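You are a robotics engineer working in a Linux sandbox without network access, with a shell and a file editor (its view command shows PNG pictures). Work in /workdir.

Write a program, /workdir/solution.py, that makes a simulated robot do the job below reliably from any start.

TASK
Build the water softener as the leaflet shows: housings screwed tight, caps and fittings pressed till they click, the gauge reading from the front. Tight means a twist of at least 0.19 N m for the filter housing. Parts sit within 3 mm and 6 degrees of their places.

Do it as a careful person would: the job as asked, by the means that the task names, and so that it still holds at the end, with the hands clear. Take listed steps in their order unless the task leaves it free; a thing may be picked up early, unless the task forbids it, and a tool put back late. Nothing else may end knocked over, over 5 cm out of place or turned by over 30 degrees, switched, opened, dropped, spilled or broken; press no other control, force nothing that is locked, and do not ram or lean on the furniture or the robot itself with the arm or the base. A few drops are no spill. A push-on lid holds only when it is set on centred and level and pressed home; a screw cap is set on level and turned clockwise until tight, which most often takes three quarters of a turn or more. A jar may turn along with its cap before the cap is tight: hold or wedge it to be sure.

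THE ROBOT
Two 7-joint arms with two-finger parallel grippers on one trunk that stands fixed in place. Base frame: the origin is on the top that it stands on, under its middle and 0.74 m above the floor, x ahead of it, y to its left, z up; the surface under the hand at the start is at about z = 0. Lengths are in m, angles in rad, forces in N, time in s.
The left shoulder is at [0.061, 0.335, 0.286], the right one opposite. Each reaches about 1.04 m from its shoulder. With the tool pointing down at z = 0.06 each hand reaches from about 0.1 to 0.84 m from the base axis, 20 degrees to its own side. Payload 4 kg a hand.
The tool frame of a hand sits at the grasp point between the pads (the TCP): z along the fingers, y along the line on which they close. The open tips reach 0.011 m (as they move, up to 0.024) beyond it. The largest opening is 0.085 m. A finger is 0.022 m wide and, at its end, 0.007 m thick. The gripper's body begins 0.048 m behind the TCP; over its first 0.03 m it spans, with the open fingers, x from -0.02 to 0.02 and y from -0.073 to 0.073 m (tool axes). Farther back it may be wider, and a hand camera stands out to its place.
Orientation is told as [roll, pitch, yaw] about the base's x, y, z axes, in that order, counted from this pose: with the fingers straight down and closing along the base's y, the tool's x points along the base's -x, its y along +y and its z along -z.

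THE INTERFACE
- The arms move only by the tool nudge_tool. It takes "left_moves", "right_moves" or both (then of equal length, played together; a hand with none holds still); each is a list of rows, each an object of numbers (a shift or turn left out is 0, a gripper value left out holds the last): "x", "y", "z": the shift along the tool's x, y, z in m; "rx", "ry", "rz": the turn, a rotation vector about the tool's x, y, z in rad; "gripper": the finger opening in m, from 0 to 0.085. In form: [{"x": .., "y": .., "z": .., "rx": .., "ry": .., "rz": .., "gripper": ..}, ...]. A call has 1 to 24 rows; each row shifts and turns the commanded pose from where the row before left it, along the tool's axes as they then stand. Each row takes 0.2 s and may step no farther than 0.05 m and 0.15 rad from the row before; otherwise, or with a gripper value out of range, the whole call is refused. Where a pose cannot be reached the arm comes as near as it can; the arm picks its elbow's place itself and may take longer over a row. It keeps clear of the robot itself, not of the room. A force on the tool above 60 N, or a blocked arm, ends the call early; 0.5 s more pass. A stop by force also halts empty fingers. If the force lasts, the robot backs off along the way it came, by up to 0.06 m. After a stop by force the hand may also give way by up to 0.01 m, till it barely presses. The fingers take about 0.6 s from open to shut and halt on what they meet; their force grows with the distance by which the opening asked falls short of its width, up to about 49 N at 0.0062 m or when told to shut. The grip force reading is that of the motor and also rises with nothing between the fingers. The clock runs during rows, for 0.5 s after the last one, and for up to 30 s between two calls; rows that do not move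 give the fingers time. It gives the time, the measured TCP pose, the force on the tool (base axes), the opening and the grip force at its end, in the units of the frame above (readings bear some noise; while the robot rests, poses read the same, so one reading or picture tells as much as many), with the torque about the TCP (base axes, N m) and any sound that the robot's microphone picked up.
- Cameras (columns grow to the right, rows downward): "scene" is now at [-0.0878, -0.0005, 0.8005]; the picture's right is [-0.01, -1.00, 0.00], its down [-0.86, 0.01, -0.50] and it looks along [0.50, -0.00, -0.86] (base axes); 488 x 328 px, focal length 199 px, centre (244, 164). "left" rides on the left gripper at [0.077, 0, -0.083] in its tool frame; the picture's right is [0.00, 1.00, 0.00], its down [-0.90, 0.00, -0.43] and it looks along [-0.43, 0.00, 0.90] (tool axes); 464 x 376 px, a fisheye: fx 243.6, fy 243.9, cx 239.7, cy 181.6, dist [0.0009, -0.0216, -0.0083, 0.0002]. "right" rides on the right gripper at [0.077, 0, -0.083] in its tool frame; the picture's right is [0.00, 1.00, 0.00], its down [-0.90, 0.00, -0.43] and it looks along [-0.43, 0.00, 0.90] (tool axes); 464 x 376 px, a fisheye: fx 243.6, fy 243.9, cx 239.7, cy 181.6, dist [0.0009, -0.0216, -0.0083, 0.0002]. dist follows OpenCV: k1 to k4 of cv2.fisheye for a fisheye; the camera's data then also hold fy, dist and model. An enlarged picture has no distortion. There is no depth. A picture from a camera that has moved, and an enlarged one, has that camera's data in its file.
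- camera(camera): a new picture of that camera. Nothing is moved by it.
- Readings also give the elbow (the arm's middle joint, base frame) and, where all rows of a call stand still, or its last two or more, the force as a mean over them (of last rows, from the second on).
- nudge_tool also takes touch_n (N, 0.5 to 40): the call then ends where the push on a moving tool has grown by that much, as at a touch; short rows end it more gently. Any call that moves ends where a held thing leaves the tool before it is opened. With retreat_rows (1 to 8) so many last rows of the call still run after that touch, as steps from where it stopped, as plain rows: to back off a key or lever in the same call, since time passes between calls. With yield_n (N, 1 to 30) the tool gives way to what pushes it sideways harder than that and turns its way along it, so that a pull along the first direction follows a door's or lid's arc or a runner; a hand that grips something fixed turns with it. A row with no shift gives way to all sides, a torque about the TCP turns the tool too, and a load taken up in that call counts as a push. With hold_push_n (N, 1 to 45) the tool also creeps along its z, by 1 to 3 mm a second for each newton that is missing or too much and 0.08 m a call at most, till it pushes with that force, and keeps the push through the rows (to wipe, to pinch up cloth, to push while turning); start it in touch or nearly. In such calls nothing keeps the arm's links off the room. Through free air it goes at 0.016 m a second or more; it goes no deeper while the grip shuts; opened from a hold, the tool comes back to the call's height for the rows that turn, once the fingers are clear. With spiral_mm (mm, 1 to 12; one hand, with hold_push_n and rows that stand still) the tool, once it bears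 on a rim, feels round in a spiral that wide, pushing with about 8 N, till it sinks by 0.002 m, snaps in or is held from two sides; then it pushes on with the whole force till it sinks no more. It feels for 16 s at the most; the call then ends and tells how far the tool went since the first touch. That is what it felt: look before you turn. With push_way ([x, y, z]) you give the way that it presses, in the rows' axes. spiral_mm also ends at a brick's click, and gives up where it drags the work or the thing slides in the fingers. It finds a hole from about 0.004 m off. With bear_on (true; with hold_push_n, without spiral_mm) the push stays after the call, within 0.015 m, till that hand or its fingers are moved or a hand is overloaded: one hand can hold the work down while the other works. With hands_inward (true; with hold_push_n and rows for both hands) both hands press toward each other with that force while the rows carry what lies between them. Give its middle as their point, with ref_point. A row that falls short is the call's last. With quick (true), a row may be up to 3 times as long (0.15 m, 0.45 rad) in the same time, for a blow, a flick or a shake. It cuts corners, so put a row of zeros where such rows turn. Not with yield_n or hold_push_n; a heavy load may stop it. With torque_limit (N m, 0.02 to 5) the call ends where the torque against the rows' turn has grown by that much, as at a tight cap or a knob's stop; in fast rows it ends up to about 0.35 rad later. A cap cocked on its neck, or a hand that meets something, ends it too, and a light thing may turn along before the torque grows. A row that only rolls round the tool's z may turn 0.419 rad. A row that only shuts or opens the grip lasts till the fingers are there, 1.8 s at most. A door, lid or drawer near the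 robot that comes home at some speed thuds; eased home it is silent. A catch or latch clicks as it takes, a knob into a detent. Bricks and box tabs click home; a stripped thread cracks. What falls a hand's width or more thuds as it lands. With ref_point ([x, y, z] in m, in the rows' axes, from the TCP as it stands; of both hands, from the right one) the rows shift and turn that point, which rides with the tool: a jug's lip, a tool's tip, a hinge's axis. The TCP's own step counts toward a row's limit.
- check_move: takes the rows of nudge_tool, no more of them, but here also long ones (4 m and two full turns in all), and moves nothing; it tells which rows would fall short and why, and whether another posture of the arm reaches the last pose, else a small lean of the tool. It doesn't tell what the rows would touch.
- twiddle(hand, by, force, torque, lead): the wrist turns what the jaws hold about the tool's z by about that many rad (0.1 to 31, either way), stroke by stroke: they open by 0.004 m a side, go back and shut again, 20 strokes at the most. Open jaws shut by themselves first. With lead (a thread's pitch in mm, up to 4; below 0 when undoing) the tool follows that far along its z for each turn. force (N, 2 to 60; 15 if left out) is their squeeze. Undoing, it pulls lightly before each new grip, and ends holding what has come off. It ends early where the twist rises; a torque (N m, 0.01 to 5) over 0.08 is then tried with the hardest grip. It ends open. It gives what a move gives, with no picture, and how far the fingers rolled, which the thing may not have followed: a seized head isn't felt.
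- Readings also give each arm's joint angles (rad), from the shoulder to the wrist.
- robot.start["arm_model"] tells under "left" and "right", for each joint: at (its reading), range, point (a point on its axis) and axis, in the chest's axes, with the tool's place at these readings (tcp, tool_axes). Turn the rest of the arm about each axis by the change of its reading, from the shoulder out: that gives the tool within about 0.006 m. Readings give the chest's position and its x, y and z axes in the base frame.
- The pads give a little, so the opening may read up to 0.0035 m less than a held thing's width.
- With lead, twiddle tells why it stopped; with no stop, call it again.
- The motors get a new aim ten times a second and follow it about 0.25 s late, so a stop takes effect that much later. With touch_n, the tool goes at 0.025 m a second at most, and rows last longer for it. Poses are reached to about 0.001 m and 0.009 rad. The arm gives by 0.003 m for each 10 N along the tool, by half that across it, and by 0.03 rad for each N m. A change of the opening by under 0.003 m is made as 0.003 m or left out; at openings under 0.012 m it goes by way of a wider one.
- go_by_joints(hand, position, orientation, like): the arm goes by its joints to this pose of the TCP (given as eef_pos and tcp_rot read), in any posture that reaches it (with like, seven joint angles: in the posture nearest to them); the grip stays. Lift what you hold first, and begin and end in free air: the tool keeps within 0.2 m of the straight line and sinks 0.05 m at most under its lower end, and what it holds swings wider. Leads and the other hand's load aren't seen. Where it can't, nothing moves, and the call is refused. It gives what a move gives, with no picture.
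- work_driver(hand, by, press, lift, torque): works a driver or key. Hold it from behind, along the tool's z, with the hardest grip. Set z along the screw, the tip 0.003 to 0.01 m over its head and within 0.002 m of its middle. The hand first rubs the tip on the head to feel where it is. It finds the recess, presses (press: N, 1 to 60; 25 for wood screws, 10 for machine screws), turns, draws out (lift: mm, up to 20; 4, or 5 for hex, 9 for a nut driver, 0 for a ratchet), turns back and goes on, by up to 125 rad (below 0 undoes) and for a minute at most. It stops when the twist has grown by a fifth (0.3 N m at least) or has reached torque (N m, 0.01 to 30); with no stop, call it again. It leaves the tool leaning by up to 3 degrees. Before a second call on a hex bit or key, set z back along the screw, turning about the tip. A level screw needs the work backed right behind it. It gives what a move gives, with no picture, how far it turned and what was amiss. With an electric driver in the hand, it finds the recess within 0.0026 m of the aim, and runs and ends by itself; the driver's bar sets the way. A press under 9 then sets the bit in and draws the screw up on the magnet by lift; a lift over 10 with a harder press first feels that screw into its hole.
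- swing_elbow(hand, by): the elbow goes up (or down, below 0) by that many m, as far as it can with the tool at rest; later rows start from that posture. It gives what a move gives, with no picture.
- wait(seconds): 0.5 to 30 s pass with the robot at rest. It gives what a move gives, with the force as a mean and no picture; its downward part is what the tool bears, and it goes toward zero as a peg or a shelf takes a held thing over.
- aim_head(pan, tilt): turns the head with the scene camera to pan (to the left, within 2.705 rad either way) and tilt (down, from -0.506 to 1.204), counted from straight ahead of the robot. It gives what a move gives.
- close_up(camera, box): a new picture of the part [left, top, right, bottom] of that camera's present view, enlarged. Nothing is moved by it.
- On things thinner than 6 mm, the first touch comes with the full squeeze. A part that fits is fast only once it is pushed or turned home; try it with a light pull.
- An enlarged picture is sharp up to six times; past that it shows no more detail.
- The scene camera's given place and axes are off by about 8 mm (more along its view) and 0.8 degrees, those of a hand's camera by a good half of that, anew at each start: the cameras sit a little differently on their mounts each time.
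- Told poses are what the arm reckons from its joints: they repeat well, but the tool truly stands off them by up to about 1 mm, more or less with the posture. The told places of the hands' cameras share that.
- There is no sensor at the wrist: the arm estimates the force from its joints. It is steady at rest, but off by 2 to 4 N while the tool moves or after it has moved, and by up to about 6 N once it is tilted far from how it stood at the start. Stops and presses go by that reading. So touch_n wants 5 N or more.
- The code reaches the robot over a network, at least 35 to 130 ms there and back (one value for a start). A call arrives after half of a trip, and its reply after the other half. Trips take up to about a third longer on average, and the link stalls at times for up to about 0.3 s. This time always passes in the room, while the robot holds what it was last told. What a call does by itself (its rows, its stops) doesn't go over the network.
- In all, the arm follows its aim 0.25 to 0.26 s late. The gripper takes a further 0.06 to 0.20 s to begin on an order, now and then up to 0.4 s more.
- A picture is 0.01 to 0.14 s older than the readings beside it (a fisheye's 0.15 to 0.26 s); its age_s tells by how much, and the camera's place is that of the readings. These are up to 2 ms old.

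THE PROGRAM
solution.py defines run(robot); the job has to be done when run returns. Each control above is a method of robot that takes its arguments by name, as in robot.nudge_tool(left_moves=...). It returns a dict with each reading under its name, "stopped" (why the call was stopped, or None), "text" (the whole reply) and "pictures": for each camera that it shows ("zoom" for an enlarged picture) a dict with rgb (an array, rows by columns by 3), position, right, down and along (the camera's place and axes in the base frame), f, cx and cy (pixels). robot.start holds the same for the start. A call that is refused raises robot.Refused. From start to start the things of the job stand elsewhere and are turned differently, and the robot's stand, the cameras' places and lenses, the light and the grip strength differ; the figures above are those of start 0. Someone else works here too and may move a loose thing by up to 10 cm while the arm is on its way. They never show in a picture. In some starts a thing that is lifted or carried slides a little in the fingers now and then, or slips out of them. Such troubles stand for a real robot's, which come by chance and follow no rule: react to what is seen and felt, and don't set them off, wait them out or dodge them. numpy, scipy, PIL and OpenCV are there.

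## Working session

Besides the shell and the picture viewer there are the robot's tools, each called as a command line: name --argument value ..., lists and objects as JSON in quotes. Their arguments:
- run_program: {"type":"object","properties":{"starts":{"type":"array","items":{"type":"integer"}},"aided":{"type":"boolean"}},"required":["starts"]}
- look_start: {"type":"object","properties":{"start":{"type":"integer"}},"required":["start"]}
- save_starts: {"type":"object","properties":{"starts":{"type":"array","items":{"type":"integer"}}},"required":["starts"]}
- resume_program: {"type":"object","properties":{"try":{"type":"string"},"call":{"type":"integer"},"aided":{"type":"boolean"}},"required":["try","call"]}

Start 0 reads:
time: 0.0
left_eef_pos: [0.4505, 0.0928, 0.2674]
left_tcp_rot: [0.0, 0.0, 0.0]
left_ft_force: [0.0, 0.0, 0.0]
left_moment: [0.0, 0.0, 0.0]
left_gripper_width: 0.0851
left_grip_force: 0.0
left_joint angles: [0.234, 0.429, -0.464, 1.492, 0.197, 1.267, 2.421]
left_elbow: [0.229, 0.296, 0.6699]
right_eef_pos: [0.4164, -0.349, 0.3084]
right_tcp_rot: [0.002, 0.002, 0.002]
right_ft_force: [0.0, 0.0, 0.0]
right_moment: [0.0, 0.0, 0.0]
right_gripper_width: 0.0851
right_grip_force: 0.0
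right_joint angles: [-1.037, 0.668, -1.691, 1.688, 0.661, 1.552, 2.442]
right_elbow: [0.18, -0.557, 0.62]
chest position: [-0.0002, -0.0001, 0.2859]
chest axes: [[1.0, 0.0002, 0.0], [-0.0002, 1.0, 0.0], [0.0, 0.0, 1.0]]
head pan, tilt: [-0.007, 1.044]
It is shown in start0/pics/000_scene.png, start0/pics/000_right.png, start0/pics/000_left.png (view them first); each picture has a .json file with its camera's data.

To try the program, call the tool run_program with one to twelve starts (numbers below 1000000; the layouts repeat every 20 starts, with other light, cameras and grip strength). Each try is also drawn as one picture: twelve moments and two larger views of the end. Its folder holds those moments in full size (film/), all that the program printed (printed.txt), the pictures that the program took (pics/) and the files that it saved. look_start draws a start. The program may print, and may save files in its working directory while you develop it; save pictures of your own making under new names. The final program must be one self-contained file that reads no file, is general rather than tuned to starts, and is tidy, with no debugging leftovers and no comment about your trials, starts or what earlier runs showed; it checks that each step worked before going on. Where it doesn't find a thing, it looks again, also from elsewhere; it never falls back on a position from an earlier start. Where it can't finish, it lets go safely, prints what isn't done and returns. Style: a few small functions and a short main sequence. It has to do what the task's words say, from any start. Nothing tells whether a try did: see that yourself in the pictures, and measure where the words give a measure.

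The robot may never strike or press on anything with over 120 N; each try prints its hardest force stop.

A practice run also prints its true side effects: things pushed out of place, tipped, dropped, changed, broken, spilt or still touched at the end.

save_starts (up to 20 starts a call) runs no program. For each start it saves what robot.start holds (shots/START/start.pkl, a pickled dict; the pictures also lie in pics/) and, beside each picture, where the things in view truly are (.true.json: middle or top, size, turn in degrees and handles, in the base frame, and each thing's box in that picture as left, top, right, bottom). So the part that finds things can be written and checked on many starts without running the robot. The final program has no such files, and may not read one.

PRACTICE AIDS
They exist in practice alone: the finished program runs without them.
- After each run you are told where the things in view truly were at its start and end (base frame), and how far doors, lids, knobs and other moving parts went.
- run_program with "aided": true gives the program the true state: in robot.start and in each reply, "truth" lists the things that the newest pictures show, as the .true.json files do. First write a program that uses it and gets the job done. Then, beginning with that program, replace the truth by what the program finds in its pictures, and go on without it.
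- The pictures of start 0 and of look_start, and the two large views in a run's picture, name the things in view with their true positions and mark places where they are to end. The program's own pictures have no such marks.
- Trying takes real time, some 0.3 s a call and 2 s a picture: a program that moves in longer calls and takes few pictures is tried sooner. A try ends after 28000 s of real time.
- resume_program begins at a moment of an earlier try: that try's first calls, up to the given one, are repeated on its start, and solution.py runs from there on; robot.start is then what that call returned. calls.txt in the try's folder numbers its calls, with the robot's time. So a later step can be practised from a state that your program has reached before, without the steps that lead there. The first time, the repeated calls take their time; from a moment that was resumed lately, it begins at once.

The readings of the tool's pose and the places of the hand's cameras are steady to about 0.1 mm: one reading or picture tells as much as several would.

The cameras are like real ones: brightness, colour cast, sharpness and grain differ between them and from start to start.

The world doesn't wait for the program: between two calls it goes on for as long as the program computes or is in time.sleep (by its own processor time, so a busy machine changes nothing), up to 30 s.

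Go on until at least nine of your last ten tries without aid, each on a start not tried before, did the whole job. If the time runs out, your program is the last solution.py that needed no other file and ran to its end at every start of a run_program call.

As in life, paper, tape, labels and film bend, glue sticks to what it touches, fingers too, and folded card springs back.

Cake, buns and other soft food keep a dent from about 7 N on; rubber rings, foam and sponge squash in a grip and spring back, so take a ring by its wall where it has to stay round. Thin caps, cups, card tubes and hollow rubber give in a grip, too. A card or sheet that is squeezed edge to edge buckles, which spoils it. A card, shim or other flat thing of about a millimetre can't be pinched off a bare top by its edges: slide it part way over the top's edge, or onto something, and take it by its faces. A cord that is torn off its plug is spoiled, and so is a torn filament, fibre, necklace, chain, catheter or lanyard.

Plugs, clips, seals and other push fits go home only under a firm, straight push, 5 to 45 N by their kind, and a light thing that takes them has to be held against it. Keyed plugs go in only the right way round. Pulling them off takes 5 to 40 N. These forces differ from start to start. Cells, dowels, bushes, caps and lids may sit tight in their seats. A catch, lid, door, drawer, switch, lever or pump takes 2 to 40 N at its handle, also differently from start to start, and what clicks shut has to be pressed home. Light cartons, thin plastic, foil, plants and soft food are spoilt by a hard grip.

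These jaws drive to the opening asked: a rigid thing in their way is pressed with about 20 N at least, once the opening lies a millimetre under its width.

```bash
cd /workdir; ls -laR . | head -50; for f in start0/pics/*.json; do echo $f; cat $f; echo; done; nproc; free -g; python3 -V; pip list 2>/dev/null
```

```text
.:
total 16
drwxr-xr-x  4 agent agent 4096 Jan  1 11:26 .
drwxr-xr-x 22 root  root  4096 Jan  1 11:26 ..
drwxr-xr-x  2 agent agent 4096 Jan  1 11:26 pics
drwxr-xr-x  3 agent agent 4096 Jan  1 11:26 start0

./pics:
total 8
drwxr-xr-x 2 agent agent 4096 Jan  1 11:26 .
drwxr-xr-x 4 agent agent 4096 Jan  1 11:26 ..

./start0:
total 12
drwxr-xr-x 3 agent agent 4096 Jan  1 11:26 .
drwxr-xr-x 4 agent agent 4096 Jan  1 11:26 ..
drwxr-xr-x 2 agent agent 4096 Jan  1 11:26 pics

./start0/pics:
total 844
drwxr-xr-x 2 agent agent   4096 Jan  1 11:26 .
drwxr-xr-x 3 agent agent   4096 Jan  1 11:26 ..
-rw-r--r-- 1 agent agent    271 Jan  1  1970 000_left.json
-rw-r--r-- 1 agent agent 274081 Jan  1  1970 000_left.png
-rw-r--r-- 1 agent agent    272 Jan  1  1970 000_right.json
-rw-r--r-- 1 agent agent 279897 Jan  1  1970 000_right.png
-rw-r--r-- 1 agent agent    195 Jan  1  1970 000_scene.json
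-rw-r--r-- 1 agent agent 286130 Jan  1  1970 000_scene.png
start0/pics/000_left.json
{"position": [0.3735, 0.0929, 0.3515], "right": [-0.0011, 1.0, 0.0005], "down": [0.9024, 0.0008, 0.4307], "along": [0.4307, 0.001, -0.9024], "f": 243.6, "cx": 239.7, "cy": 181.6, "fy": 243.9, "dist": [0.0009, -0.0216, -0.0083, 0.0002], "model": "fisheye", "age_s": 0.191}
start0/pics/000_right.json
{"position": [0.3391, -0.3486, 0.3922], "right": [-0.0019, 1.0, 0.0014], "down": [0.9029, 0.0012, 0.4298], "along": [0.4298, 0.0021, -0.9029], "f": 243.6, "cx": 239.7, "cy": 181.6, "fy": 243.9, "dist": [0.0009, -0.0216, -0.0083, 0.0002], "model": "fisheye", "age_s": 0.23}
start0/pics/000_scene.json
{"position": [-0.0878, -0.0005, 0.8005], "right": [-0.0061, -1.0, 0.0], "down": [-0.864, 0.0052, -0.5035], "along": [0.5035, -0.003, -0.864], "f": 198.8, "cx": 244.0, "cy": 164.0, "age_s": 0.097}
2
               total        used        free      shared  buff/cache   available
Mem:               3           0           3           0           0           3
Swap:              0           0           0
Python 3.13.15
```

View /workdir/start0/pics/000_scene.png

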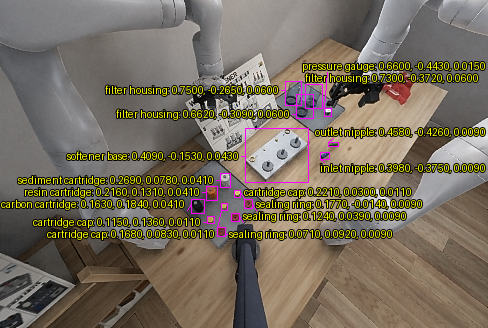

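View /workdir/start0/pics/000_left.png

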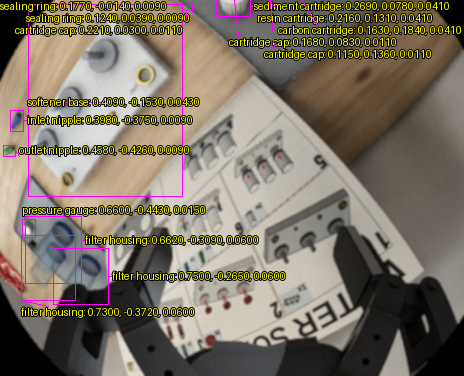

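View /workdir/start0/pics/000_right.png

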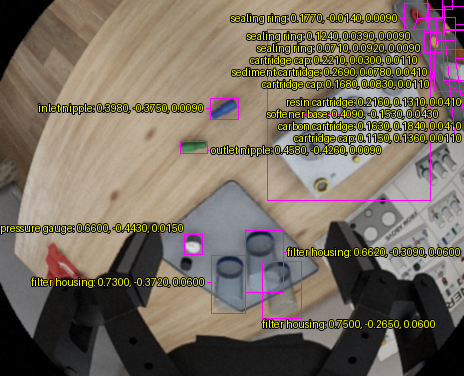

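save_starts --starts '[0,1,2,3,4,5,6,7,8,9,10,11,12,13,14,15,16,17,18,19]'

```text
shots/0: start.pkl, pics/000_scene.true.json, pics/000_right.true.json, pics/000_left.true.json
shots/1: start.pkl, pics/000_scene.true.json, pics/000_right.true.json, pics/000_left.true.json
shots/2: start.pkl, pics/000_scene.true.json, pics/000_right.true.json, pics/000_left.true.json
shots/3: start.pkl, pics/000_scene.true.json, pics/000_right.true.json, pics/000_left.true.json
shots/4: start.pkl, pics/000_scene.true.json, pics/000_right.true.json, pics/000_left.true.json
shots/5: start.pkl, pics/000_scene.true.json, pics/000_right.true.json, pics/000_left.true.json
shots/6: start.pkl, pics/000_scene.true.json, pics/000_right.true.json, pics/000_left.true.json
shots/7: start.pkl, pics/000_scene.true.json, pics/000_right.true.json, pics/000_left.true.json
shots/8: start.pkl, pics/000_scene.true.json, pics/000_right.true.json, pics/000_left.true.json
shots/9: start.pkl, pics/000_scene.true.json, pics/000_right.true.json, pics/000_left.true.json
shots/10: start.pkl, pics/000_scene.true.json, pics/000_right.true.json, pics/000_left.true.json
shots/11: start.pkl, pics/000_scene.true.json, pics/000_right.true.json, pics/000_left.true.json
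shots/12: start.pkl, pics/000_scene.true.json, pics/000_right.true.json, pics/000_left.true.json
shots/13: start.pkl, pics/000_scene.true.json, pics/000_right.true.json, pics/000_left.true.json
shots/14: start.pkl, pics/000_scene.true.json, pics/000_right.true.json, pics/000_left.true.json
shots/15: start.pkl, pics/000_scene.true.json, pics/000_right.true.json, pics/000_left.true.json
shots/16: start.pkl, pics/000_scene.true.json, pics/000_right.true.json, pics/000_left.true.json
shots/17: start.pkl, pics/000_scene.true.json, pics/000_right.true.json, pics/000_left.true.json
shots/18: start.pkl, pics/000_scene.true.json, pics/000_right.true.json, pics/000_left.true.json
shots/19: start.pkl, pics/000_scene.true.json, pics/000_right.true.json, pics/000_left.true.json
```

look_start --start 1

```text
time: 0.0
left_eef_pos: [0.4751, 0.5144, 0.3335]
left_tcp_rot: [0.0, 0.0, -0.002]
left_ft_force: [0.0, 0.0, 0.0]
left_moment: [0.0, 0.0, 0.0]
left_gripper_width: 0.0851
left_grip_force: 0.0
left_joint angles: [0.11, 0.407, 0.826, 1.37, -0.297, 1.491, -2.443]
left_elbow: [0.2309, 0.3181, 0.6702]
right_eef_pos: [0.3734, 0.0443, 0.2573]
right_tcp_rot: [0.0, 0.0, 0.0]
right_ft_force: [0.0, 0.0, 0.0]
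right_moment: [0.0, 0.0, 0.0]
right_gripper_width: 0.0851
right_grip_force: 0.0
right_joint angles: [0.869, 0.466, -0.003, 1.412, 0.002, 1.265, 2.271]
right_elbow: [0.1858, -0.1889, 0.662]
chest position: [-0.0001, 0.0001, 0.2858]
chest axes: [[1.0, -0.0004, 0.0], [0.0004, 1.0, 0.0], [0.0, 0.0, 1.0]]
head pan, tilt: [0.291, 1.084]
pictures: runs/002_start1/pics/000_scene.png, runs/002_start1/pics/000_right.png, runs/002_start1/pics/000_left.png
```

```bash
cd /workdir; cat shots/0/pics/000_scene.true.json; echo; python3 -c "
import pickle
s=pickle.load(open('shots/0/start.pkl','rb'))
for k,v in s.items():
    if k=='pictures':
        for c,p in v.items(): print(c,{a:(b if a!='rgb' else b.shape) for a,b in p.items()})
    else: print(k,repr(v))
"; python3 -c "import cv2, scipy, numpy, PIL; print(cv2.__version__, scipy.__version__, numpy.__version__, PIL.__version__)"; python3 -c "import matplotlib"; python3 -c "import torch"; python3 -c "import sklearn"; python3 -c "import numba"; which gcc g++ cc
```

```text
{"time_s": 0.0, "things": [{"name": "softener base", "centre": [0.409, -0.153, 0.043], "size": [0.276, 0.132, 0.086], "yaw": 131.0, "tilt": 0, "foot_top_z": [0.0, 0.086], "box": [245, 128, 308, 182]}, {"name": "sealing ring", "centre": [0.177, -0.014, 0.009], "size": [0.032, 0.032, 0.009], "yaw": -45.0, "tilt": 0, "foot_top_z": [0.004, 0.013], "box": [244, 199, 252, 208]}, {"name": "sediment cartridge", "centre": [0.269, 0.078, 0.041], "size": [0.035, 0.035, 0.073], "yaw": -45.0, "tilt": 0, "foot_top_z": [0.004, 0.077], "box": [220, 173, 230, 187]}, {"name": "sealing ring", "centre": [0.124, 0.039, 0.009], "size": [0.032, 0.032, 0.009], "yaw": -45.0, "tilt": 0, "foot_top_z": [0.004, 0.013], "box": [231, 213, 239, 221]}, {"name": "resin cartridge", "centre": [0.216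, 0.131, 0.041], "size": [0.035, 0.035, 0.073], "yaw": -45.0, "tilt": 0, "foot_top_z": [0.004, 0.077], "box": [206, 186, 217, 200]}, {"name": "sealing ring", "centre": [0.071, 0.092, 0.009], "size": [0.032, 0.032, 0.009], "yaw": -45.0, "tilt": 0, "foot_top_z": [0.004, 0.013], "box": [217, 227, 225, 236]}, {"name": "carbon cartridge", "centre": [0.163, 0.184, 0.041], "size": [0.035, 0.035, 0.073], "yaw": -45.0, "tilt": 0, "foot_top_z": [0.004, 0.077], "box": [191, 199, 204, 213]}, {"name": "cartridge cap", "centre": [0.221, 0.03, 0.011], "size": [0.024, 0.024, 0.014], "yaw": -45.0, "tilt": 0, "foot_top_z": [0.004, 0.018], "box": [234, 190, 240, 197]}, {"name": "filter housing", "centre": [0.662, -0.309, 0.06], "size": [0.058, 0.058, 0.111], "yaw": -49.0, "tilt": 0, "foot_top_z": [0.004, 0.115], "box": [296, 94, 313, 118]}, {"name": "cartridge cap", "centre": [0.168, 0.083, 0.011], "size": [0.024, 0.024, 0.014], "yaw": -45.0, "tilt": 0, "foot_top_z": [0.004, 0.018], "box": [221, 203, 227, 210]}, {"name": "filter housing", "centre": [0.73, -0.372, 0.06], "size": [0.058, 0.058, 0.111], "yaw": -49.0, "tilt": 0, "foot_top_z": [0.004, 0.115], "box": [305, 84, 322, 108]}, {"name": "cartridge cap", "centre": [0.115, 0.136, 0.011], "size": [0.024, 0.024, 0.014], "yaw": -45.0, "tilt": 0, "foot_top_z": [0.004, 0.018], "box": [207, 216, 214, 223]}, {"name": "filter housing", "centre": [0.75, -0.265, 0.06], "size": [0.058, 0.058, 0.111], "yaw": -49.0, "tilt": 0, "foot_top_z": [0.004, 0.115], "box": [285, 81, 301, 105]}, {"name": "inlet nipple", "centre": [0.398, -0.375, 0.009], "size": [0.017, 0.017, 0.043], "yaw": -60.0, "tilt": 90, "foot_top_z": [0.0, 0.017], "box": [320, 152, 329, 159]}, {"name": "outlet nipple", "centre": [0.458, -0.426, 0.009], "size": [0.017, 0.017, 0.043], "yaw":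 97.0, "tilt": 90, "foot_top_z": [0.0, 0.017], "box": [328, 142, 338, 146]}, {"name": "pressure gauge", "centre": [0.66, -0.443, 0.015], "size": [0.032, 0.032, 0.022], "yaw": -49.0, "tilt": 0, "foot_top_z": [0.004, 0.026], "box": [324, 108, 331, 116]}]}
stopped None
text 'time: 0.0\nleft_eef_pos: [0.4505, 0.0928, 0.2674]\nleft_tcp_rot: [0.0, 0.0, 0.0]\nleft_ft_force: [0.0, 0.0, 0.0]\nleft_moment: [0.0, 0.0, 0.0]\nleft_gripper_width: 0.0851\nleft_grip_force: 0.0\nleft_joint angles: [0.234, 0.429, -0.464, 1.492, 0.197, 1.267, 2.421]\nleft_elbow: [0.229, 0.296, 0.6699]\nright_eef_pos: [0.4164, -0.349, 0.3084]\nright_tcp_rot: [0.002, 0.002, 0.002]\nright_ft_force: [0.0, 0.0, 0.0]\nright_moment: [0.0, 0.0, 0.0]\nright_gripper_width: 0.0851\nright_grip_force: 0.0\nright_joint angles: [-1.037, 0.668, -1.691, 1.688, 0.661, 1.552, 2.442]\nright_elbow: [0.18, -0.557, 0.62]\nchest position: [-0.0002, -0.0001, 0.2859]\nchest axes: [[1.0, 0.0002, 0.0], [-0.0002, 1.0, 0.0], [0.0, 0.0, 1.0]]\nhead pan, tilt: [-0.007, 1.044]'
time 0.0
left_eef_pos [0.4505, 0.0928, 0.2674]
left_tcp_rot [0.0, 0.0, 0.0]
left_ft_force [0.0, 0.0, 0.0]
left_moment [0.0, 0.0, 0.0]
left_gripper_width 0.0851
left_grip_force 0.0
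left_joint angles [0.234, 0.429, -0.464, 1.492, 0.197, 1.267, 2.421]
left_elbow [0.229, 0.296, 0.6699]
right_eef_pos [0.4164, -0.349, 0.3084]
right_tcp_rot [0.002, 0.002, 0.002]
right_ft_force [0.0, 0.0, 0.0]
right_moment [0.0, 0.0, 0.0]
right_gripper_width 0.0851
right_grip_force 0.0
right_joint angles [-1.037, 0.668, -1.691, 1.688, 0.661, 1.552, 2.442]
right_elbow [0.18, -0.557, 0.62]
chest position [-0.0002, -0.0001, 0.2859]
chest axes [[1.0, 0.0002, 0.0], [-0.0002, 1.0, 0.0], [0.0, 0.0, 1.0]]
head pan, tilt [-0.007, 1.044]
scene {'position': array([-8.780e-02, -5.000e-04,  8.005e-01]), 'right': array([-0.0061, -1.    ,  0.    ]), 'down': array([-0.864 ,  0.0052, -0.5035]), 'along': array([ 0.5035, -0.003 , -0.864 ]), 'f': 198.8, 'cx': 244.0, 'cy': 164.0, 'age_s': 0.097, 'rgb': (328, 488, 3)}
right {'position': array([ 0.3391, -0.3486,  0.3922]), 'right': array([-0.0019,  1.    ,  0.0014]), 'down': array([0.9029, 0.0012, 0.4298]), 'along': array([ 0.4298,  0.0021, -0.9029]), 'f': 243.6, 'cx': 239.7, 'cy': 181.6, 'fy': 243.9, 'dist': array([ 0.0009, -0.0216, -0.0083,  0.0002]), 'model': 'fisheye', 'age_s': 0.23, 'rgb': (376, 464, 3)}
left {'position': array([0.3735, 0.0929, 0.3515]), 'right': array([-1.1e-03,  1.0e+00,  5.0e-04]), 'down': array([9.024e-01, 8.000e-04, 4.307e-01]), 'along': array([ 0.4307,  0.001 , -0.9024]), 'f': 243.6, 'cx': 239.7, 'cy': 181.6, 'fy': 243.9, 'dist': array([ 0.0009, -0.0216, -0.0083,  0.0002]), 'model': 'fisheye', 'age_s': 0.191, 'rgb': (376, 464, 3)}
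arm_model {'left': {'at': [0.23457, 0.429, -0.46391, 1.49156, 0.19652, 1.26728, 2.42025], 'range': [[-3.05433, 3.05433], [-2.19911, 2.19911], [-3.05433, 3.05433], [0.03491, 2.53073], [-3.05433, 3.05433], [-2.04204, 2.04204], [-3.05433, 3.05433]], 'point': [[0.06, 0.33, -0.1283], [0.0612, 0.3352, 0.0], [0.1478, 0.3211, 0.1914], [0.2291, 0.2958, 0.3839], [0.3747, 0.1596, 0.3228], [0.4505, 0.0927, 0.2911], [0.4504, 0.0926, 0.1237]], 'axis': [[0.0, 0.0, -1.0], [0.2324, 0.9726, 0.0], [0.4046, -0.0967, 0.9094], [0.6036, 0.7753, -0.1861], [0.7169, -0.6299, -0.2988], [0.6601, 0.7512, 0.0002], [0.0001, 0.0001, -1.0]], 'slides': [False, False, False, False, False, False, False], 'tcp': [0.4504, 0.0926, -0.0184], 'tool_axes': [[-1.0, -0.0004, -0.0001], [-0.0004, 1.0, 0.0001], [0.0001, 0.0001, -1.0]]}, 'right': {'at': [-1.03603, 0.66881, -1.69053, 1.68826, 0.66183, 1.5523, 2.44137], 'range': [[-3.05433, 3.05433], [-2.19911, 2.19911], [-3.05433, 3.05433], [0.03491, 2.53073], [-3.05433, 3.05433], [-2.04204, 2.04204], [-3.05433, 3.05433]], 'point': [[0.06, -0.33, -0.1283], [0.0554, -0.3327, 0.0], [0.1164, -0.4482, 0.1651], [0.1797, -0.5565, 0.3341], [0.3357, -0.4182, 0.3342], [0.4165, -0.3497, 0.3322], [0.4162, -0.3494, 0.1648]], 'axis': [[0.0, 0.0, 1.0], [0.8603, 0.5097, 0.0], [-0.316, 0.5334, -0.7846], [-0.4998, 0.6093, 0.6156], [-0.7638, -0.6452, 0.0184], [-0.6452, 0.764, 0.0014], [0.0009, -0.0011, 1.0]], 'slides': [False, False, False, False, False, False, False], 'tcp': [0.4161, -0.3492, 0.0227], 'tool_axes': [[-1.0, -0.0012, 0.0009], [-0.0012, 1.0, 0.0011], [-0.0009, 0.0011, -1.0]]}}
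4.12.0 1.16.1 2.3.5 12.3.0Traceback (most recent call last):
  File "<string>", line 1, in <module>
    import matplotlib
ModuleNotFoundError: No module named 'matplotlib'
Traceback (most recent call last):
  File "<string>", line 1, in <module>
    import torch
ModuleNotFoundError: No module named 'torch'
Traceback (most recent call last):
  File "<string>", line 1, in <module>
    import sklearn
ModuleNotFoundError: No module named 'sklearn'
Traceback (most recent call last):
  File "<string>", line 1, in <module>
    import numba
ModuleNotFoundError: No module named 'numba'
which: no gcc in (/usr/local/sbin:/usr/local/bin:/usr/sbin:/usr/bin:/sbin:/bin)
which: no g++ in (/usr/local/sbin:/usr/local/bin:/usr/sbin:/usr/bin:/sbin:/bin)
which: no cc in (/usr/local/sbin:/usr/local/bin:/usr/sbin:/usr/bin:/sbin:/bin)
```

```bash
cd /workdir; mkdir -p tmp; python3 -c "
from PIL import Image
import numpy as np
for k in range(2):
    W=Image.new('RGB',(488*4,328*3))
    for i in range(10):
        W.paste(Image.open(f'shots/{k*10+i}/pics/000_scene.png'),((i%4)*488,(i//4)*328))
    W.save(f'tmp/m{k}.png')
"
```

```text
(no output)
```

View /workdir/tmp/m0.png

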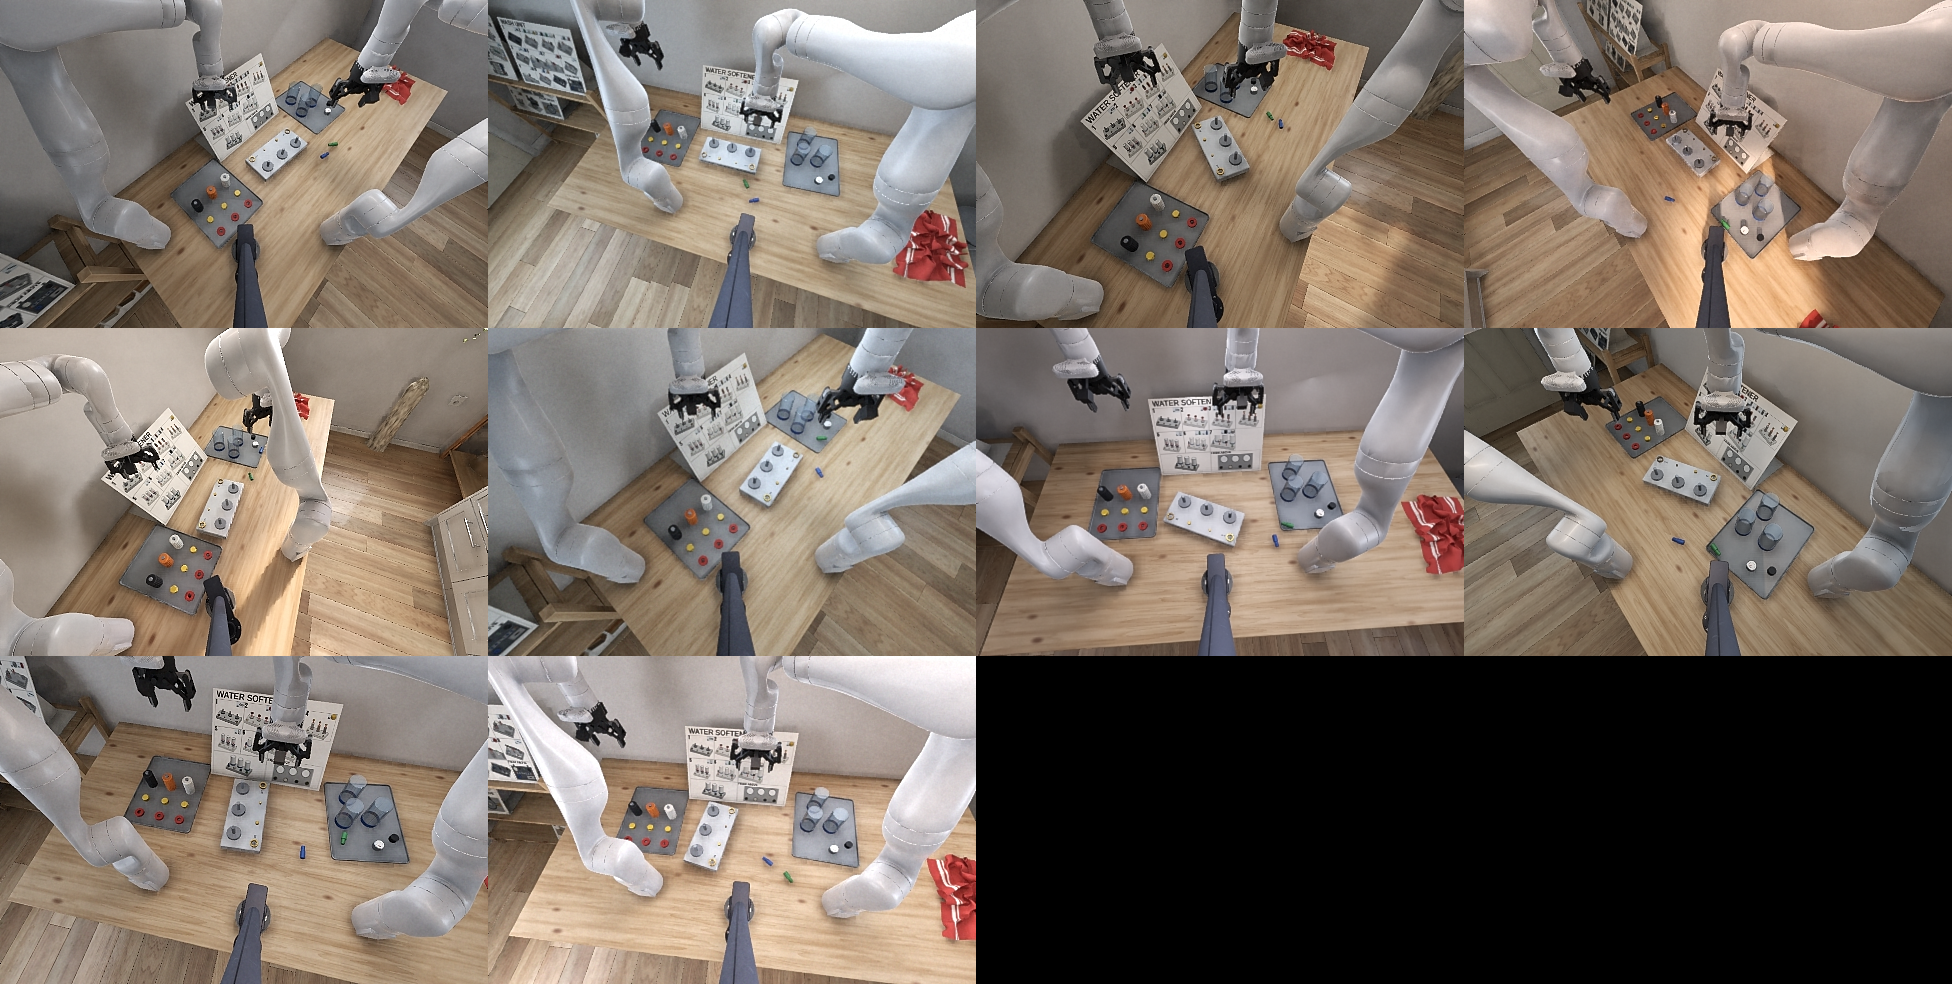

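View /workdir/tmp/m1.png

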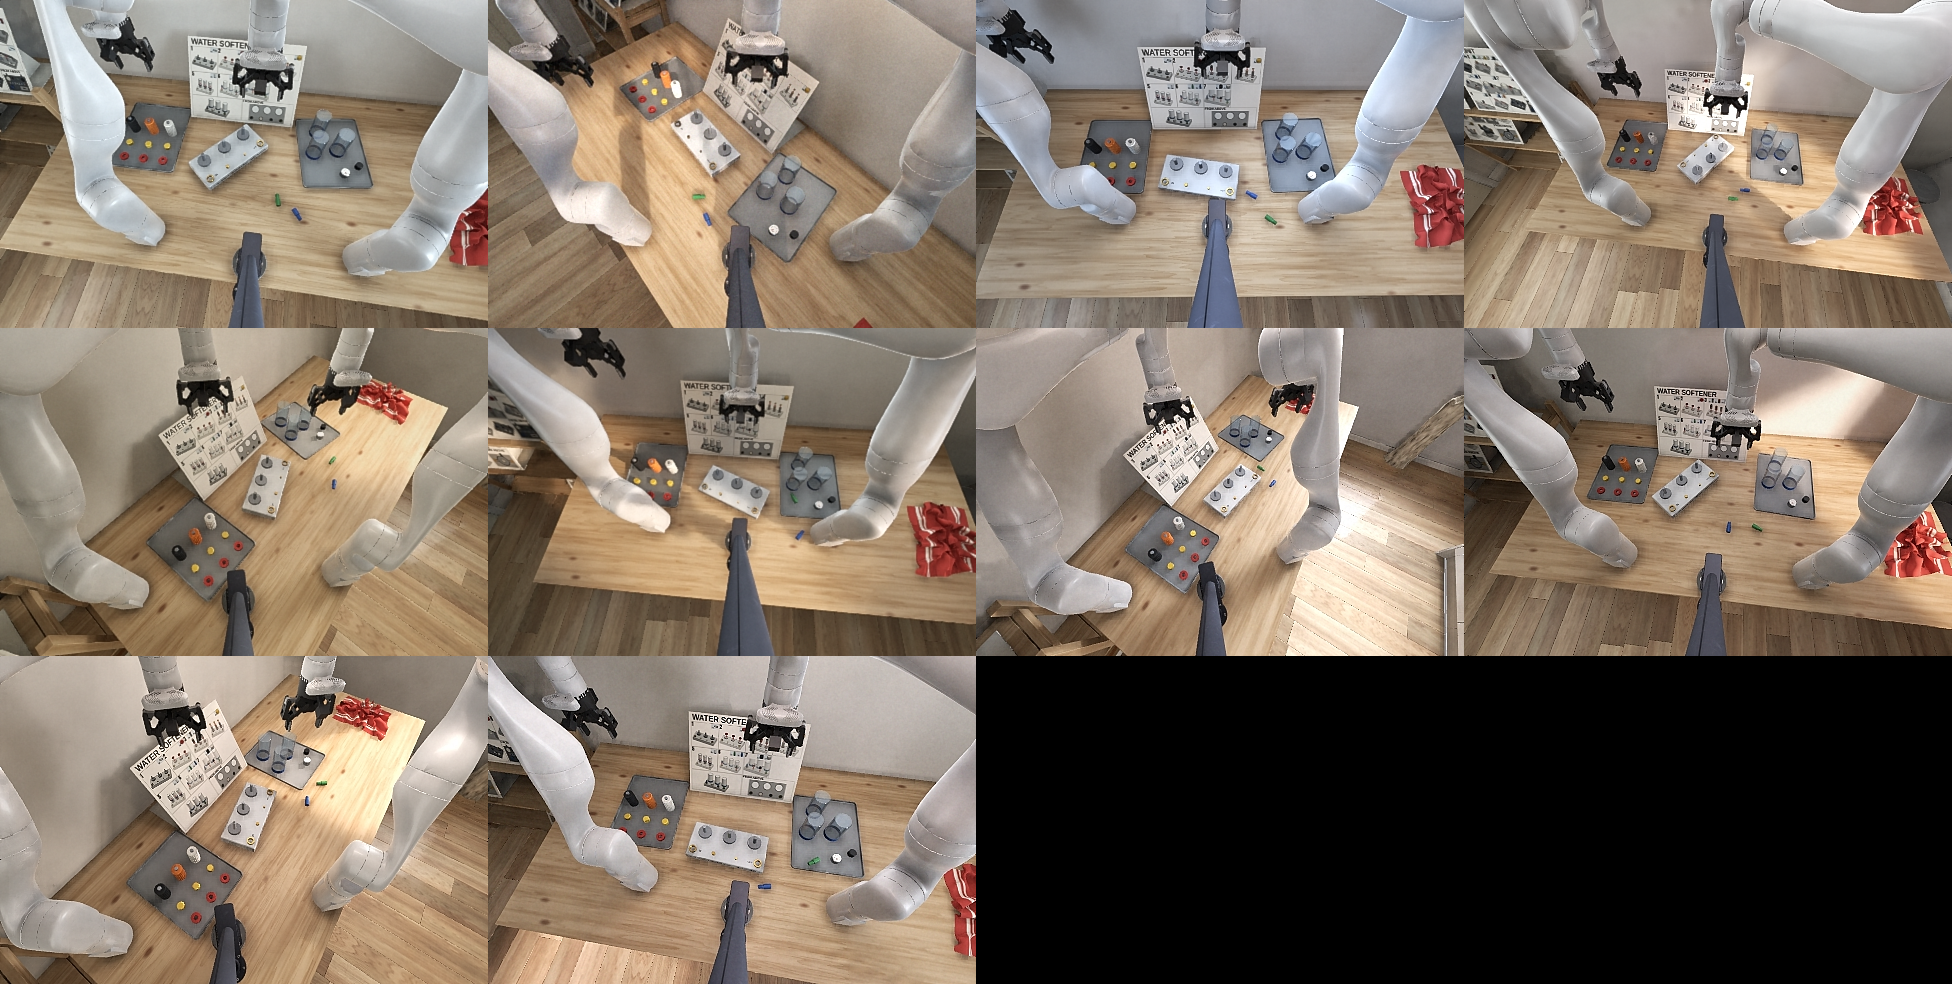

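```bash
cd /workdir; python3 -c "
import json,glob,pickle
import numpy as np
for i in range(20):
    th={}
    for c in ['scene','left','right']:
        for t in json.load(open(f'shots/{i}/pics/000_{c}.true.json'))['things']:
            th[(t['name'],tuple(t['centre']))]=t
    s=pickle.load(open(f'shots/{i}/start.pkl','rb'))
    print('---',i,len(th),'L',s['left_eef_pos'],'R',s['right_eef_pos'],s['head pan, tilt'], s['pictures']['scene']['f'], s['pictures']['left']['f'])
    d={}
    for (n,c),t in th.items(): d.setdefault(n,[]).append((c[0],c[1],c[2],t['yaw'],t['tilt']) if 'nipple' in n or 'base' in n or 'gauge' in n else c[:2])
    print('; '.join(f'{n}: {v}' for n,v in sorted(d.items())))
"
```

```text
--- 0 16 L [0.4505, 0.0928, 0.2674] R [0.4164, -0.349, 0.3084] [-0.007, 1.044] 198.8 243.6
carbon cartridge: [(0.163, 0.184)]; cartridge cap: [(0.221, 0.03), (0.168, 0.083), (0.115, 0.136)]; filter housing: [(0.662, -0.309), (0.73, -0.372), (0.75, -0.265)]; inlet nipple: [(0.398, -0.375, 0.009, -60.0, 90)]; outlet nipple: [(0.458, -0.426, 0.009, 97.0, 90)]; pressure gauge: [(0.66, -0.443, 0.015, -49.0, 0)]; resin cartridge: [(0.216, 0.131)]; sealing ring: [(0.177, -0.014), (0.124, 0.039), (0.071, 0.092)]; sediment cartridge: [(0.269, 0.078)]; softener base: [(0.409, -0.153, 0.043, 131.0, 0)]
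--- 1 16 L [0.4751, 0.5144, 0.3335] R [0.3734, 0.0443, 0.2573] [0.291, 1.084] 190.3 243.6
carbon cartridge: [(0.395, 0.565)]; cartridge cap: [(0.327, 0.415), (0.327, 0.49), (0.327, 0.565)]; filter housing: [(0.412, -0.162), (0.428, -0.253), (0.509, -0.181)]; inlet nipple: [(0.161, -0.01, 0.009, 118.0, 90)]; outlet nipple: [(0.227, 0.043, 0.009, 39.0, 90)]; pressure gauge: [(0.328, -0.267, 0.015, -87.0, 0)]; resin cartridge: [(0.395, 0.49)]; sealing ring: [(0.265, 0.415), (0.265, 0.49), (0.265, 0.565)]; sediment cartridge: [(0.395, 0.415)]; softener base: [(0.345, 0.15, 0.043, -90.0, 0)]
--- 2 16 L [0.4594, 0.0285, 0.3595] R [0.3778, -0.2618, 0.3343] [-0.314, 1.026] 245.3 243.6
carbon cartridge: [(0.163, 0.184)]; cartridge cap: [(0.221, 0.03), (0.168, 0.083), (0.115, 0.136)]; filter housing: [(0.685, -0.311), (0.754, -0.373), (0.773, -0.266)]; inlet nipple: [(0.47, -0.479, 0.009, -19.0, 90)]; outlet nipple: [(0.523, -0.454, 0.009, -176.0, 90)]; pressure gauge: [(0.684, -0.445, 0.015, -48.0, 0)]; resin cartridge: [(0.216, 0.131)]; sealing ring: [(0.177, -0.014), (0.124, 0.039), (0.071, 0.092)]; sediment cartridge: [(0.269, 0.078)]; softener base: [(0.433, -0.192, 0.043, -175.0, 0)]
--- 3 16 L [0.4112, 0.4827, 0.3353] R [0.3762, -0.0081, 0.2626] [0.117, 1.047] 190.6 243.6
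carbon cartridge: [(0.75, 0.403)]; cartridge cap: [(0.595, 0.345), (0.648, 0.398), (0.701, 0.451)]; filter housing: [(0.224, -0.099), (0.169, -0.173), (0.277, -0.182)]; inlet nipple: [(0.185, 0.216, 0.009, -100.0, 90)]; outlet nipple: [(0.108, -0.033, 0.013, 48.0, 90)]; pressure gauge: [(0.09, -0.111, 0.015, -133.0, 0)]; resin cartridge: [(0.697, 0.35)]; sealing ring: [(0.552, 0.389), (0.605, 0.442), (0.658, 0.495)]; sediment cartridge: [(0.643, 0.297)]; softener base: [(0.444, 0.158, 0.043, 48.0, 0)]
--- 4 16 L [0.4523, 0.085, 0.2702] R [0.4662, -0.3792, 0.2827] [-0.44, 0.99] 199.4 243.6
carbon cartridge: [(0.163, 0.184)]; cartridge cap: [(0.221, 0.03), (0.168, 0.083), (0.115, 0.136)]; filter housing: [(0.628, -0.326), (0.701, -0.383), (0.712, -0.276)]; inlet nipple: [(0.589, -0.472, 0.013, -44.0, 90)]; outlet nipple: [(0.453, -0.34, 0.009, -8.0, 90)]; pressure gauge: [(0.637, -0.46, 0.015, -44.0, 0)]; resin cartridge: [(0.216, 0.131)]; sealing ring: [(0.177, -0.014), (0.124, 0.039), (0.071, 0.092)]; sediment cartridge: [(0.269, 0.078)]; softener base: [(0.352, -0.143, 0.043, 139.0, 0)]
--- 5 16 L [0.4524, 0.082, 0.2776] R [0.3479, -0.3004, 0.3465] [-0.049, 1.105] 233.2 243.6
carbon cartridge: [(0.163, 0.184)]; cartridge cap: [(0.221, 0.03), (0.168, 0.083), (0.115, 0.136)]; filter housing: [(0.626, -0.322), (0.698, -0.38), (0.711, -0.272)]; inlet nipple: [(0.392, -0.37, 0.009, -164.0, 90)]; outlet nipple: [(0.564, -0.417, 0.013, -90.0, 90)]; pressure gauge: [(0.633, -0.456, 0.015, -45.0, 0)]; resin cartridge: [(0.216, 0.131)]; sealing ring: [(0.177, -0.014), (0.124, 0.039), (0.071, 0.092)]; sediment cartridge: [(0.269, 0.078)]; softener base: [(0.394, -0.177, 0.043, -37.0, 0)]
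--- 6 16 L [0.4624, 0.2857, 0.3427] R [0.4514, -0.0871, 0.314] [-0.059, 1.08] 221.6 243.6
carbon cartridge: [(0.345, 0.415)]; cartridge cap: [(0.277, 0.265), (0.277, 0.34), (0.277, 0.415)]; filter housing: [(0.311, -0.3), (0.321, -0.392), (0.406, -0.325)]; inlet nipple: [(0.129, -0.218, 0.009, -174.0, 90)]; outlet nipple: [(0.186, -0.271, 0.013, 69.0, 90)]; pressure gauge: [(0.221, -0.4, 0.015, -90.0, 0)]; resin cartridge: [(0.345, 0.34)]; sealing ring: [(0.215, 0.265), (0.215, 0.34), (0.215, 0.415)]; sediment cartridge: [(0.345, 0.265)]; softener base: [(0.228, 0.036, 0.043, -114.0, 0)]
--- 7 16 L [0.4002, 0.3683, 0.3181] R [0.3758, 0.0206, 0.3077] [0.093, 1.056] 236.9 243.6
carbon cartridge: [(0.75, 0.403)]; cartridge cap: [(0.595, 0.345), (0.648, 0.398), (0.701, 0.451)]; filter housing: [(0.219, -0.078), (0.173, -0.158), (0.281, -0.154)]; inlet nipple: [(0.152, 0.144, 0.009, 76.0, 90)]; outlet nipple: [(0.132, 0.013, 0.012, -50.0, 90)]; pressure gauge: [(0.087, -0.105, 0.015, -126.0, 0)]; resin cartridge: [(0.697, 0.35)]; sealing ring: [(0.552, 0.389), (0.605, 0.442), (0.658, 0.495)]; sediment cartridge: [(0.643, 0.297)]; softener base: [(0.393, 0.164, 0.043, 72.0, 0)]
--- 8 16 L [0.4424, 0.3149, 0.3424] R [0.376, 0.0039, 0.2631] [0.201, 1.084] 249.5 243.6
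carbon cartridge: [(0.395, 0.465)]; cartridge cap: [(0.327, 0.315), (0.327, 0.39), (0.327, 0.465)]; filter housing: [(0.376, -0.253), (0.399, -0.342), (0.473, -0.264)]; inlet nipple: [(0.231, -0.124, 0.009, 3.0, 90)]; outlet nipple: [(0.305, -0.254, 0.013, 169.0, 90)]; pressure gauge: [(0.301, -0.364, 0.015, -82.0, 0)]; resin cartridge: [(0.395, 0.39)]; sealing ring: [(0.265, 0.315), (0.265, 0.39), (0.265, 0.465)]; sediment cartridge: [(0.395, 0.315)]; softener base: [(0.33, 0.085, 0.043, 3.0, 0)]
--- 9 16 L [0.4648, 0.5014, 0.2729] R [0.3766, -0.0074, 0.3016] [0.103, 1.068] 221.0 243.6
carbon cartridge: [(0.345, 0.465)]; cartridge cap: [(0.277, 0.315), (0.277, 0.39), (0.277, 0.465)]; filter housing: [(0.352, -0.249), (0.354, -0.342), (0.445, -0.282)]; inlet nipple: [(0.184, -0.092, 0.009, 54.0, 90)]; outlet nipple: [(0.131, -0.169, 0.009, -143.0, 90)]; pressure gauge: [(0.254, -0.341, 0.015, -95.0, 0)]; resin cartridge: [(0.345, 0.39)]; sealing ring: [(0.215, 0.315), (0.215, 0.39), (0.215, 0.465)]; sediment cartridge: [(0.345, 0.315)]; softener base: [(0.27, 0.13, 0.043, -12.0, 0)]
--- 10 16 L [0.4801, 0.4169, 0.2933] R [0.3755, 0.0215, 0.3335] [0.131, 1.066] 241.1 243.6
carbon cartridge: [(0.445, 0.515)]; cartridge cap: [(0.377, 0.365), (0.377, 0.44), (0.377, 0.515)]; filter housing: [(0.425, -0.195), (0.447, -0.285), (0.523, -0.208)]; inlet nipple: [(0.175, -0.139, 0.009, -146.0, 90)]; outlet nipple: [(0.217, -0.072, 0.009, 11.0, 90)]; pressure gauge: [(0.349, -0.306, 0.015, -83.0, 0)]; resin cartridge: [(0.445, 0.44)]; sealing ring: [(0.315, 0.365), (0.315, 0.44), (0.315, 0.515)]; sediment cartridge: [(0.445, 0.365)]; softener base: [(0.366, 0.121, 0.043, -43.0, 0)]
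--- 11 16 L [0.4368, 0.5261, 0.2602] R [0.3766, -0.0118, 0.3529] [0.063, 1.087] 246.3 243.6
carbon cartridge: [(0.75, 0.403)]; cartridge cap: [(0.595, 0.345), (0.648, 0.398), (0.701, 0.451)]; filter housing: [(0.22, -0.079), (0.175, -0.159), (0.283, -0.155)]; inlet nipple: [(0.11, 0.108, 0.009, -150.0, 90)]; outlet nipple: [(0.187, 0.145, 0.009, -84.0, 90)]; pressure gauge: [(0.089, -0.107, 0.015, -126.0, 0)]; resin cartridge: [(0.697, 0.35)]; sealing ring: [(0.552, 0.389), (0.605, 0.442), (0.658, 0.495)]; sediment cartridge: [(0.643, 0.297)]; softener base: [(0.407, 0.151, 0.043, -138.0, 0)]
--- 12 16 L [0.4879, 0.5729, 0.2627] R [0.3761, -0.0136, 0.3148] [-0.007, 1.176] 227.1 243.6
carbon cartridge: [(0.295, 0.465)]; cartridge cap: [(0.227, 0.315), (0.227, 0.39), (0.227, 0.465)]; filter housing: [(0.269, -0.243), (0.282, -0.334), (0.365, -0.264)]; inlet nipple: [(0.114, -0.123, 0.009, 59.0, 90)]; outlet nipple: [(0.026, -0.184, 0.009, -127.0, 90)]; pressure gauge: [(0.183, -0.346, 0.015, -88.0, 0)]; resin cartridge: [(0.295, 0.39)]; sealing ring: [(0.165, 0.315), (0.165, 0.39), (0.165, 0.465)]; sediment cartridge: [(0.295, 0.315)]; softener base: [(0.178, 0.063, 0.043, -99.0, 0)]
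--- 13 16 L [0.4661, 0.4076, 0.3011] R [0.3756, 0.0097, 0.323] [0.127, 1.058] 183.5 243.6
carbon cartridge: [(0.445, 0.515)]; cartridge cap: [(0.377, 0.365), (0.377, 0.44), (0.377, 0.515)]; filter housing: [(0.426, -0.202), (0.433, -0.295), (0.52, -0.231)]; inlet nipple: [(0.222, -0.119, 0.009, 92.0, 90)]; outlet nipple: [(0.175, -0.068, 0.009, -89.0, 90)]; pressure gauge: [(0.332, -0.299, 0.015, -92.0, 0)]; resin cartridge: [(0.445, 0.44)]; sealing ring: [(0.315, 0.365), (0.315, 0.44), (0.315, 0.515)]; sediment cartridge: [(0.445, 0.365)]; softener base: [(0.372, 0.075, 0.043, 142.0, 0)]
--- 14 16 L [0.4581, 0.0396, 0.3624] R [0.488, -0.3338, 0.3062] [-0.099, 1.025] 232.4 243.6
carbon cartridge: [(0.163, 0.184)]; cartridge cap: [(0.221, 0.03), (0.168, 0.083), (0.115, 0.136)]; filter housing: [(0.685, -0.308), (0.745, -0.379), (0.778, -0.276)]; inlet nipple: [(0.397, -0.427, 0.009, 157.0, 90)]; outlet nipple: [(0.52, -0.457, 0.009, 135.0, 90)]; pressure gauge: [(0.666, -0.441, 0.015, -56.0, 0)]; resin cartridge: [(0.216, 0.131)]; sealing ring: [(0.177, -0.014), (0.124, 0.039), (0.071, 0.092)]; sediment cartridge: [(0.269, 0.078)]; softener base: [(0.414, -0.153, 0.043, -24.0, 0)]
--- 15 16 L [0.4382, 0.4483, 0.3568] R [0.3757, 0.0216, 0.2551] [0.079, 1.19] 191.1 243.6
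carbon cartridge: [(0.295, 0.465)]; cartridge cap: [(0.227, 0.315), (0.227, 0.39), (0.227, 0.465)]; filter housing: [(0.265, -0.22), (0.275, -0.312), (0.36, -0.245)]; inlet nipple: [(0.048, -0.241, 0.009, -38.0, 90)]; outlet nipple: [(0.199, -0.222, 0.013, 28.0, 90)]; pressure gauge: [(0.175, -0.32, 0.015, -90.0, 0)]; resin cartridge: [(0.295, 0.39)]; sealing ring: [(0.165, 0.315), (0.165, 0.39), (0.165, 0.465)]; sediment cartridge: [(0.295, 0.315)]; softener base: [(0.209, 0.033, 0.043, -112.0, 0)]
--- 16 16 L [0.4597, 0.0087, 0.363] R [0.4778, -0.4059, 0.3359] [-0.237, 1.028] 192.3 243.6
carbon cartridge: [(0.163, 0.184)]; cartridge cap: [(0.221, 0.03), (0.168, 0.083), (0.115, 0.136)]; filter housing: [(0.672, -0.343), (0.733, -0.413), (0.765, -0.309)]; inlet nipple: [(0.377, -0.39, 0.009, 126.0, 90)]; outlet nipple: [(0.479, -0.368, 0.009, -147.0, 90)]; pressure gauge: [(0.655, -0.476, 0.015, -55.0, 0)]; resin cartridge: [(0.216, 0.131)]; sealing ring: [(0.177, -0.014), (0.124, 0.039), (0.071, 0.092)]; sediment cartridge: [(0.269, 0.078)]; softener base: [(0.387, -0.191, 0.043, -55.0, 0)]
--- 17 16 L [0.453, 0.4338, 0.3342] R [0.3752, -0.0304, 0.2949] [0.113, 1.04] 208.9 243.6
carbon cartridge: [(0.445, 0.515)]; cartridge cap: [(0.377, 0.365), (0.377, 0.44), (0.377, 0.515)]; filter housing: [(0.433, -0.212), (0.436, -0.304), (0.526, -0.244)]; inlet nipple: [(0.206, -0.048, 0.009, -2.0, 90)]; outlet nipple: [(0.215, -0.16, 0.009, -116.0, 90)]; pressure gauge: [(0.336, -0.305, 0.015, -94.0, 0)]; resin cartridge: [(0.445, 0.44)]; sealing ring: [(0.315, 0.365), (0.315, 0.44), (0.315, 0.515)]; sediment cartridge: [(0.445, 0.365)]; softener base: [(0.366, 0.145, 0.043, -38.0, 0)]
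--- 18 16 L [0.4577, 0.0408, 0.362] R [0.4903, -0.32, 0.3328] [-0.188, 1.042] 239.6 243.6
carbon cartridge: [(0.163, 0.184)]; cartridge cap: [(0.221, 0.03), (0.168, 0.083), (0.115, 0.136)]; filter housing: [(0.626, -0.322), (0.698, -0.38), (0.711, -0.272)]; inlet nipple: [(0.43, -0.389, 0.009, -19.0, 90)]; outlet nipple: [(0.506, -0.481, 0.009, 83.0, 90)]; pressure gauge: [(0.633, -0.456, 0.015, -45.0, 0)]; resin cartridge: [(0.216, 0.131)]; sealing ring: [(0.177, -0.014), (0.124, 0.039), (0.071, 0.092)]; sediment cartridge: [(0.269, 0.078)]; softener base: [(0.403, -0.147, 0.043, -32.0, 0)]
--- 19 16 L [0.4382, 0.5182, 0.2661] R [0.3751, -0.0303, 0.3398] [0.134, 1.079] 232.0 243.6
carbon cartridge: [(0.343, 0.468)]; cartridge cap: [(0.276, 0.318), (0.275, 0.393), (0.275, 0.468)]; filter housing: [(0.315, -0.22), (0.325, -0.312), (0.41, -0.245)]; inlet nipple: [(0.091, -0.08, 0.009, 102.0, 90)]; outlet nipple: [(0.203, -0.243, 0.013, 124.0, 90)]; pressure gauge: [(0.225, -0.32, 0.015, -90.0, 0)]; resin cartridge: [(0.343, 0.393)]; sealing ring: [(0.214, 0.317), (0.213, 0.392), (0.213, 0.467)]; sediment cartridge: [(0.344, 0.318)]; softener base: [(0.209, 0.064, 0.043, -95.0, 0)]
```

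```bash
cd /workdir; cat > solution.py <<'EOF'
import numpy as np, pickle
from scipy.spatial.transform import Rotation as Rot
R0=np.diag([-1.,1,-1])
def run(robot):
    st={'r':robot.start}
    def pose(h):
        r=st['r']; return np.array(r[h+'_eef_pos']), Rot.from_euler('xyz',r[h+'_tcp_rot']).as_matrix()@R0
    def go(h,p,rpy,**kw):
        p0,Ra=pose(h); Rb=Rot.from_euler('xyz',rpy).as_matrix()@R0
        rv=Rot.from_matrix(Ra.T@Rb).as_rotvec(); d=np.array(p)-p0
        n=int(max(np.linalg.norm(d)/0.04,np.linalg.norm(rv)/0.14))+1
        rows=[];R=Ra
        for i in range(n):
            s=R.T@d/n; rows.append(dict(x=s[0],y=s[1],z=s[2],rx=rv[0]/n,ry=rv[1]/n,rz=rv[2]/n)); R=R@Rot.from_rotvec(rv/n).as_matrix()
        st['r']=robot.nudge_tool(**{h+'_moves':rows},**kw); print(st['r']['text']); print(list(st['r'].keys()), list(st['r'].get('pictures',{})))
    go('right',[0.30,-0.25,0.33],[0,0,0])
    r=robot.camera(camera='scene'); print(r['text'], list(r.keys()))
    r=robot.close_up(camera='scene',box=[205,60,320,145]); print(r['text'])
    print({k:(v.shape if k=='rgb' else v) for k,v in r['pictures']['zoom'].items()})
    go('right',[0.45,0.15,0.26],[0,-0.45,0])
    r=robot.camera(camera='right')
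    for box in ([80,0,240,130],[220,0,380,130],[80,100,240,230],[220,100,380,230],[80,200,240,330],[220,200,380,330]):
        r=robot.close_up(camera='right',box=box)
    print({k:(v.shape if k=='rgb' else v) for k,v in r['pictures']['zoom'].items()})
    print([m for m in dir(robot) if not m.startswith('_')])
EOF
```

```text
(no output)
```

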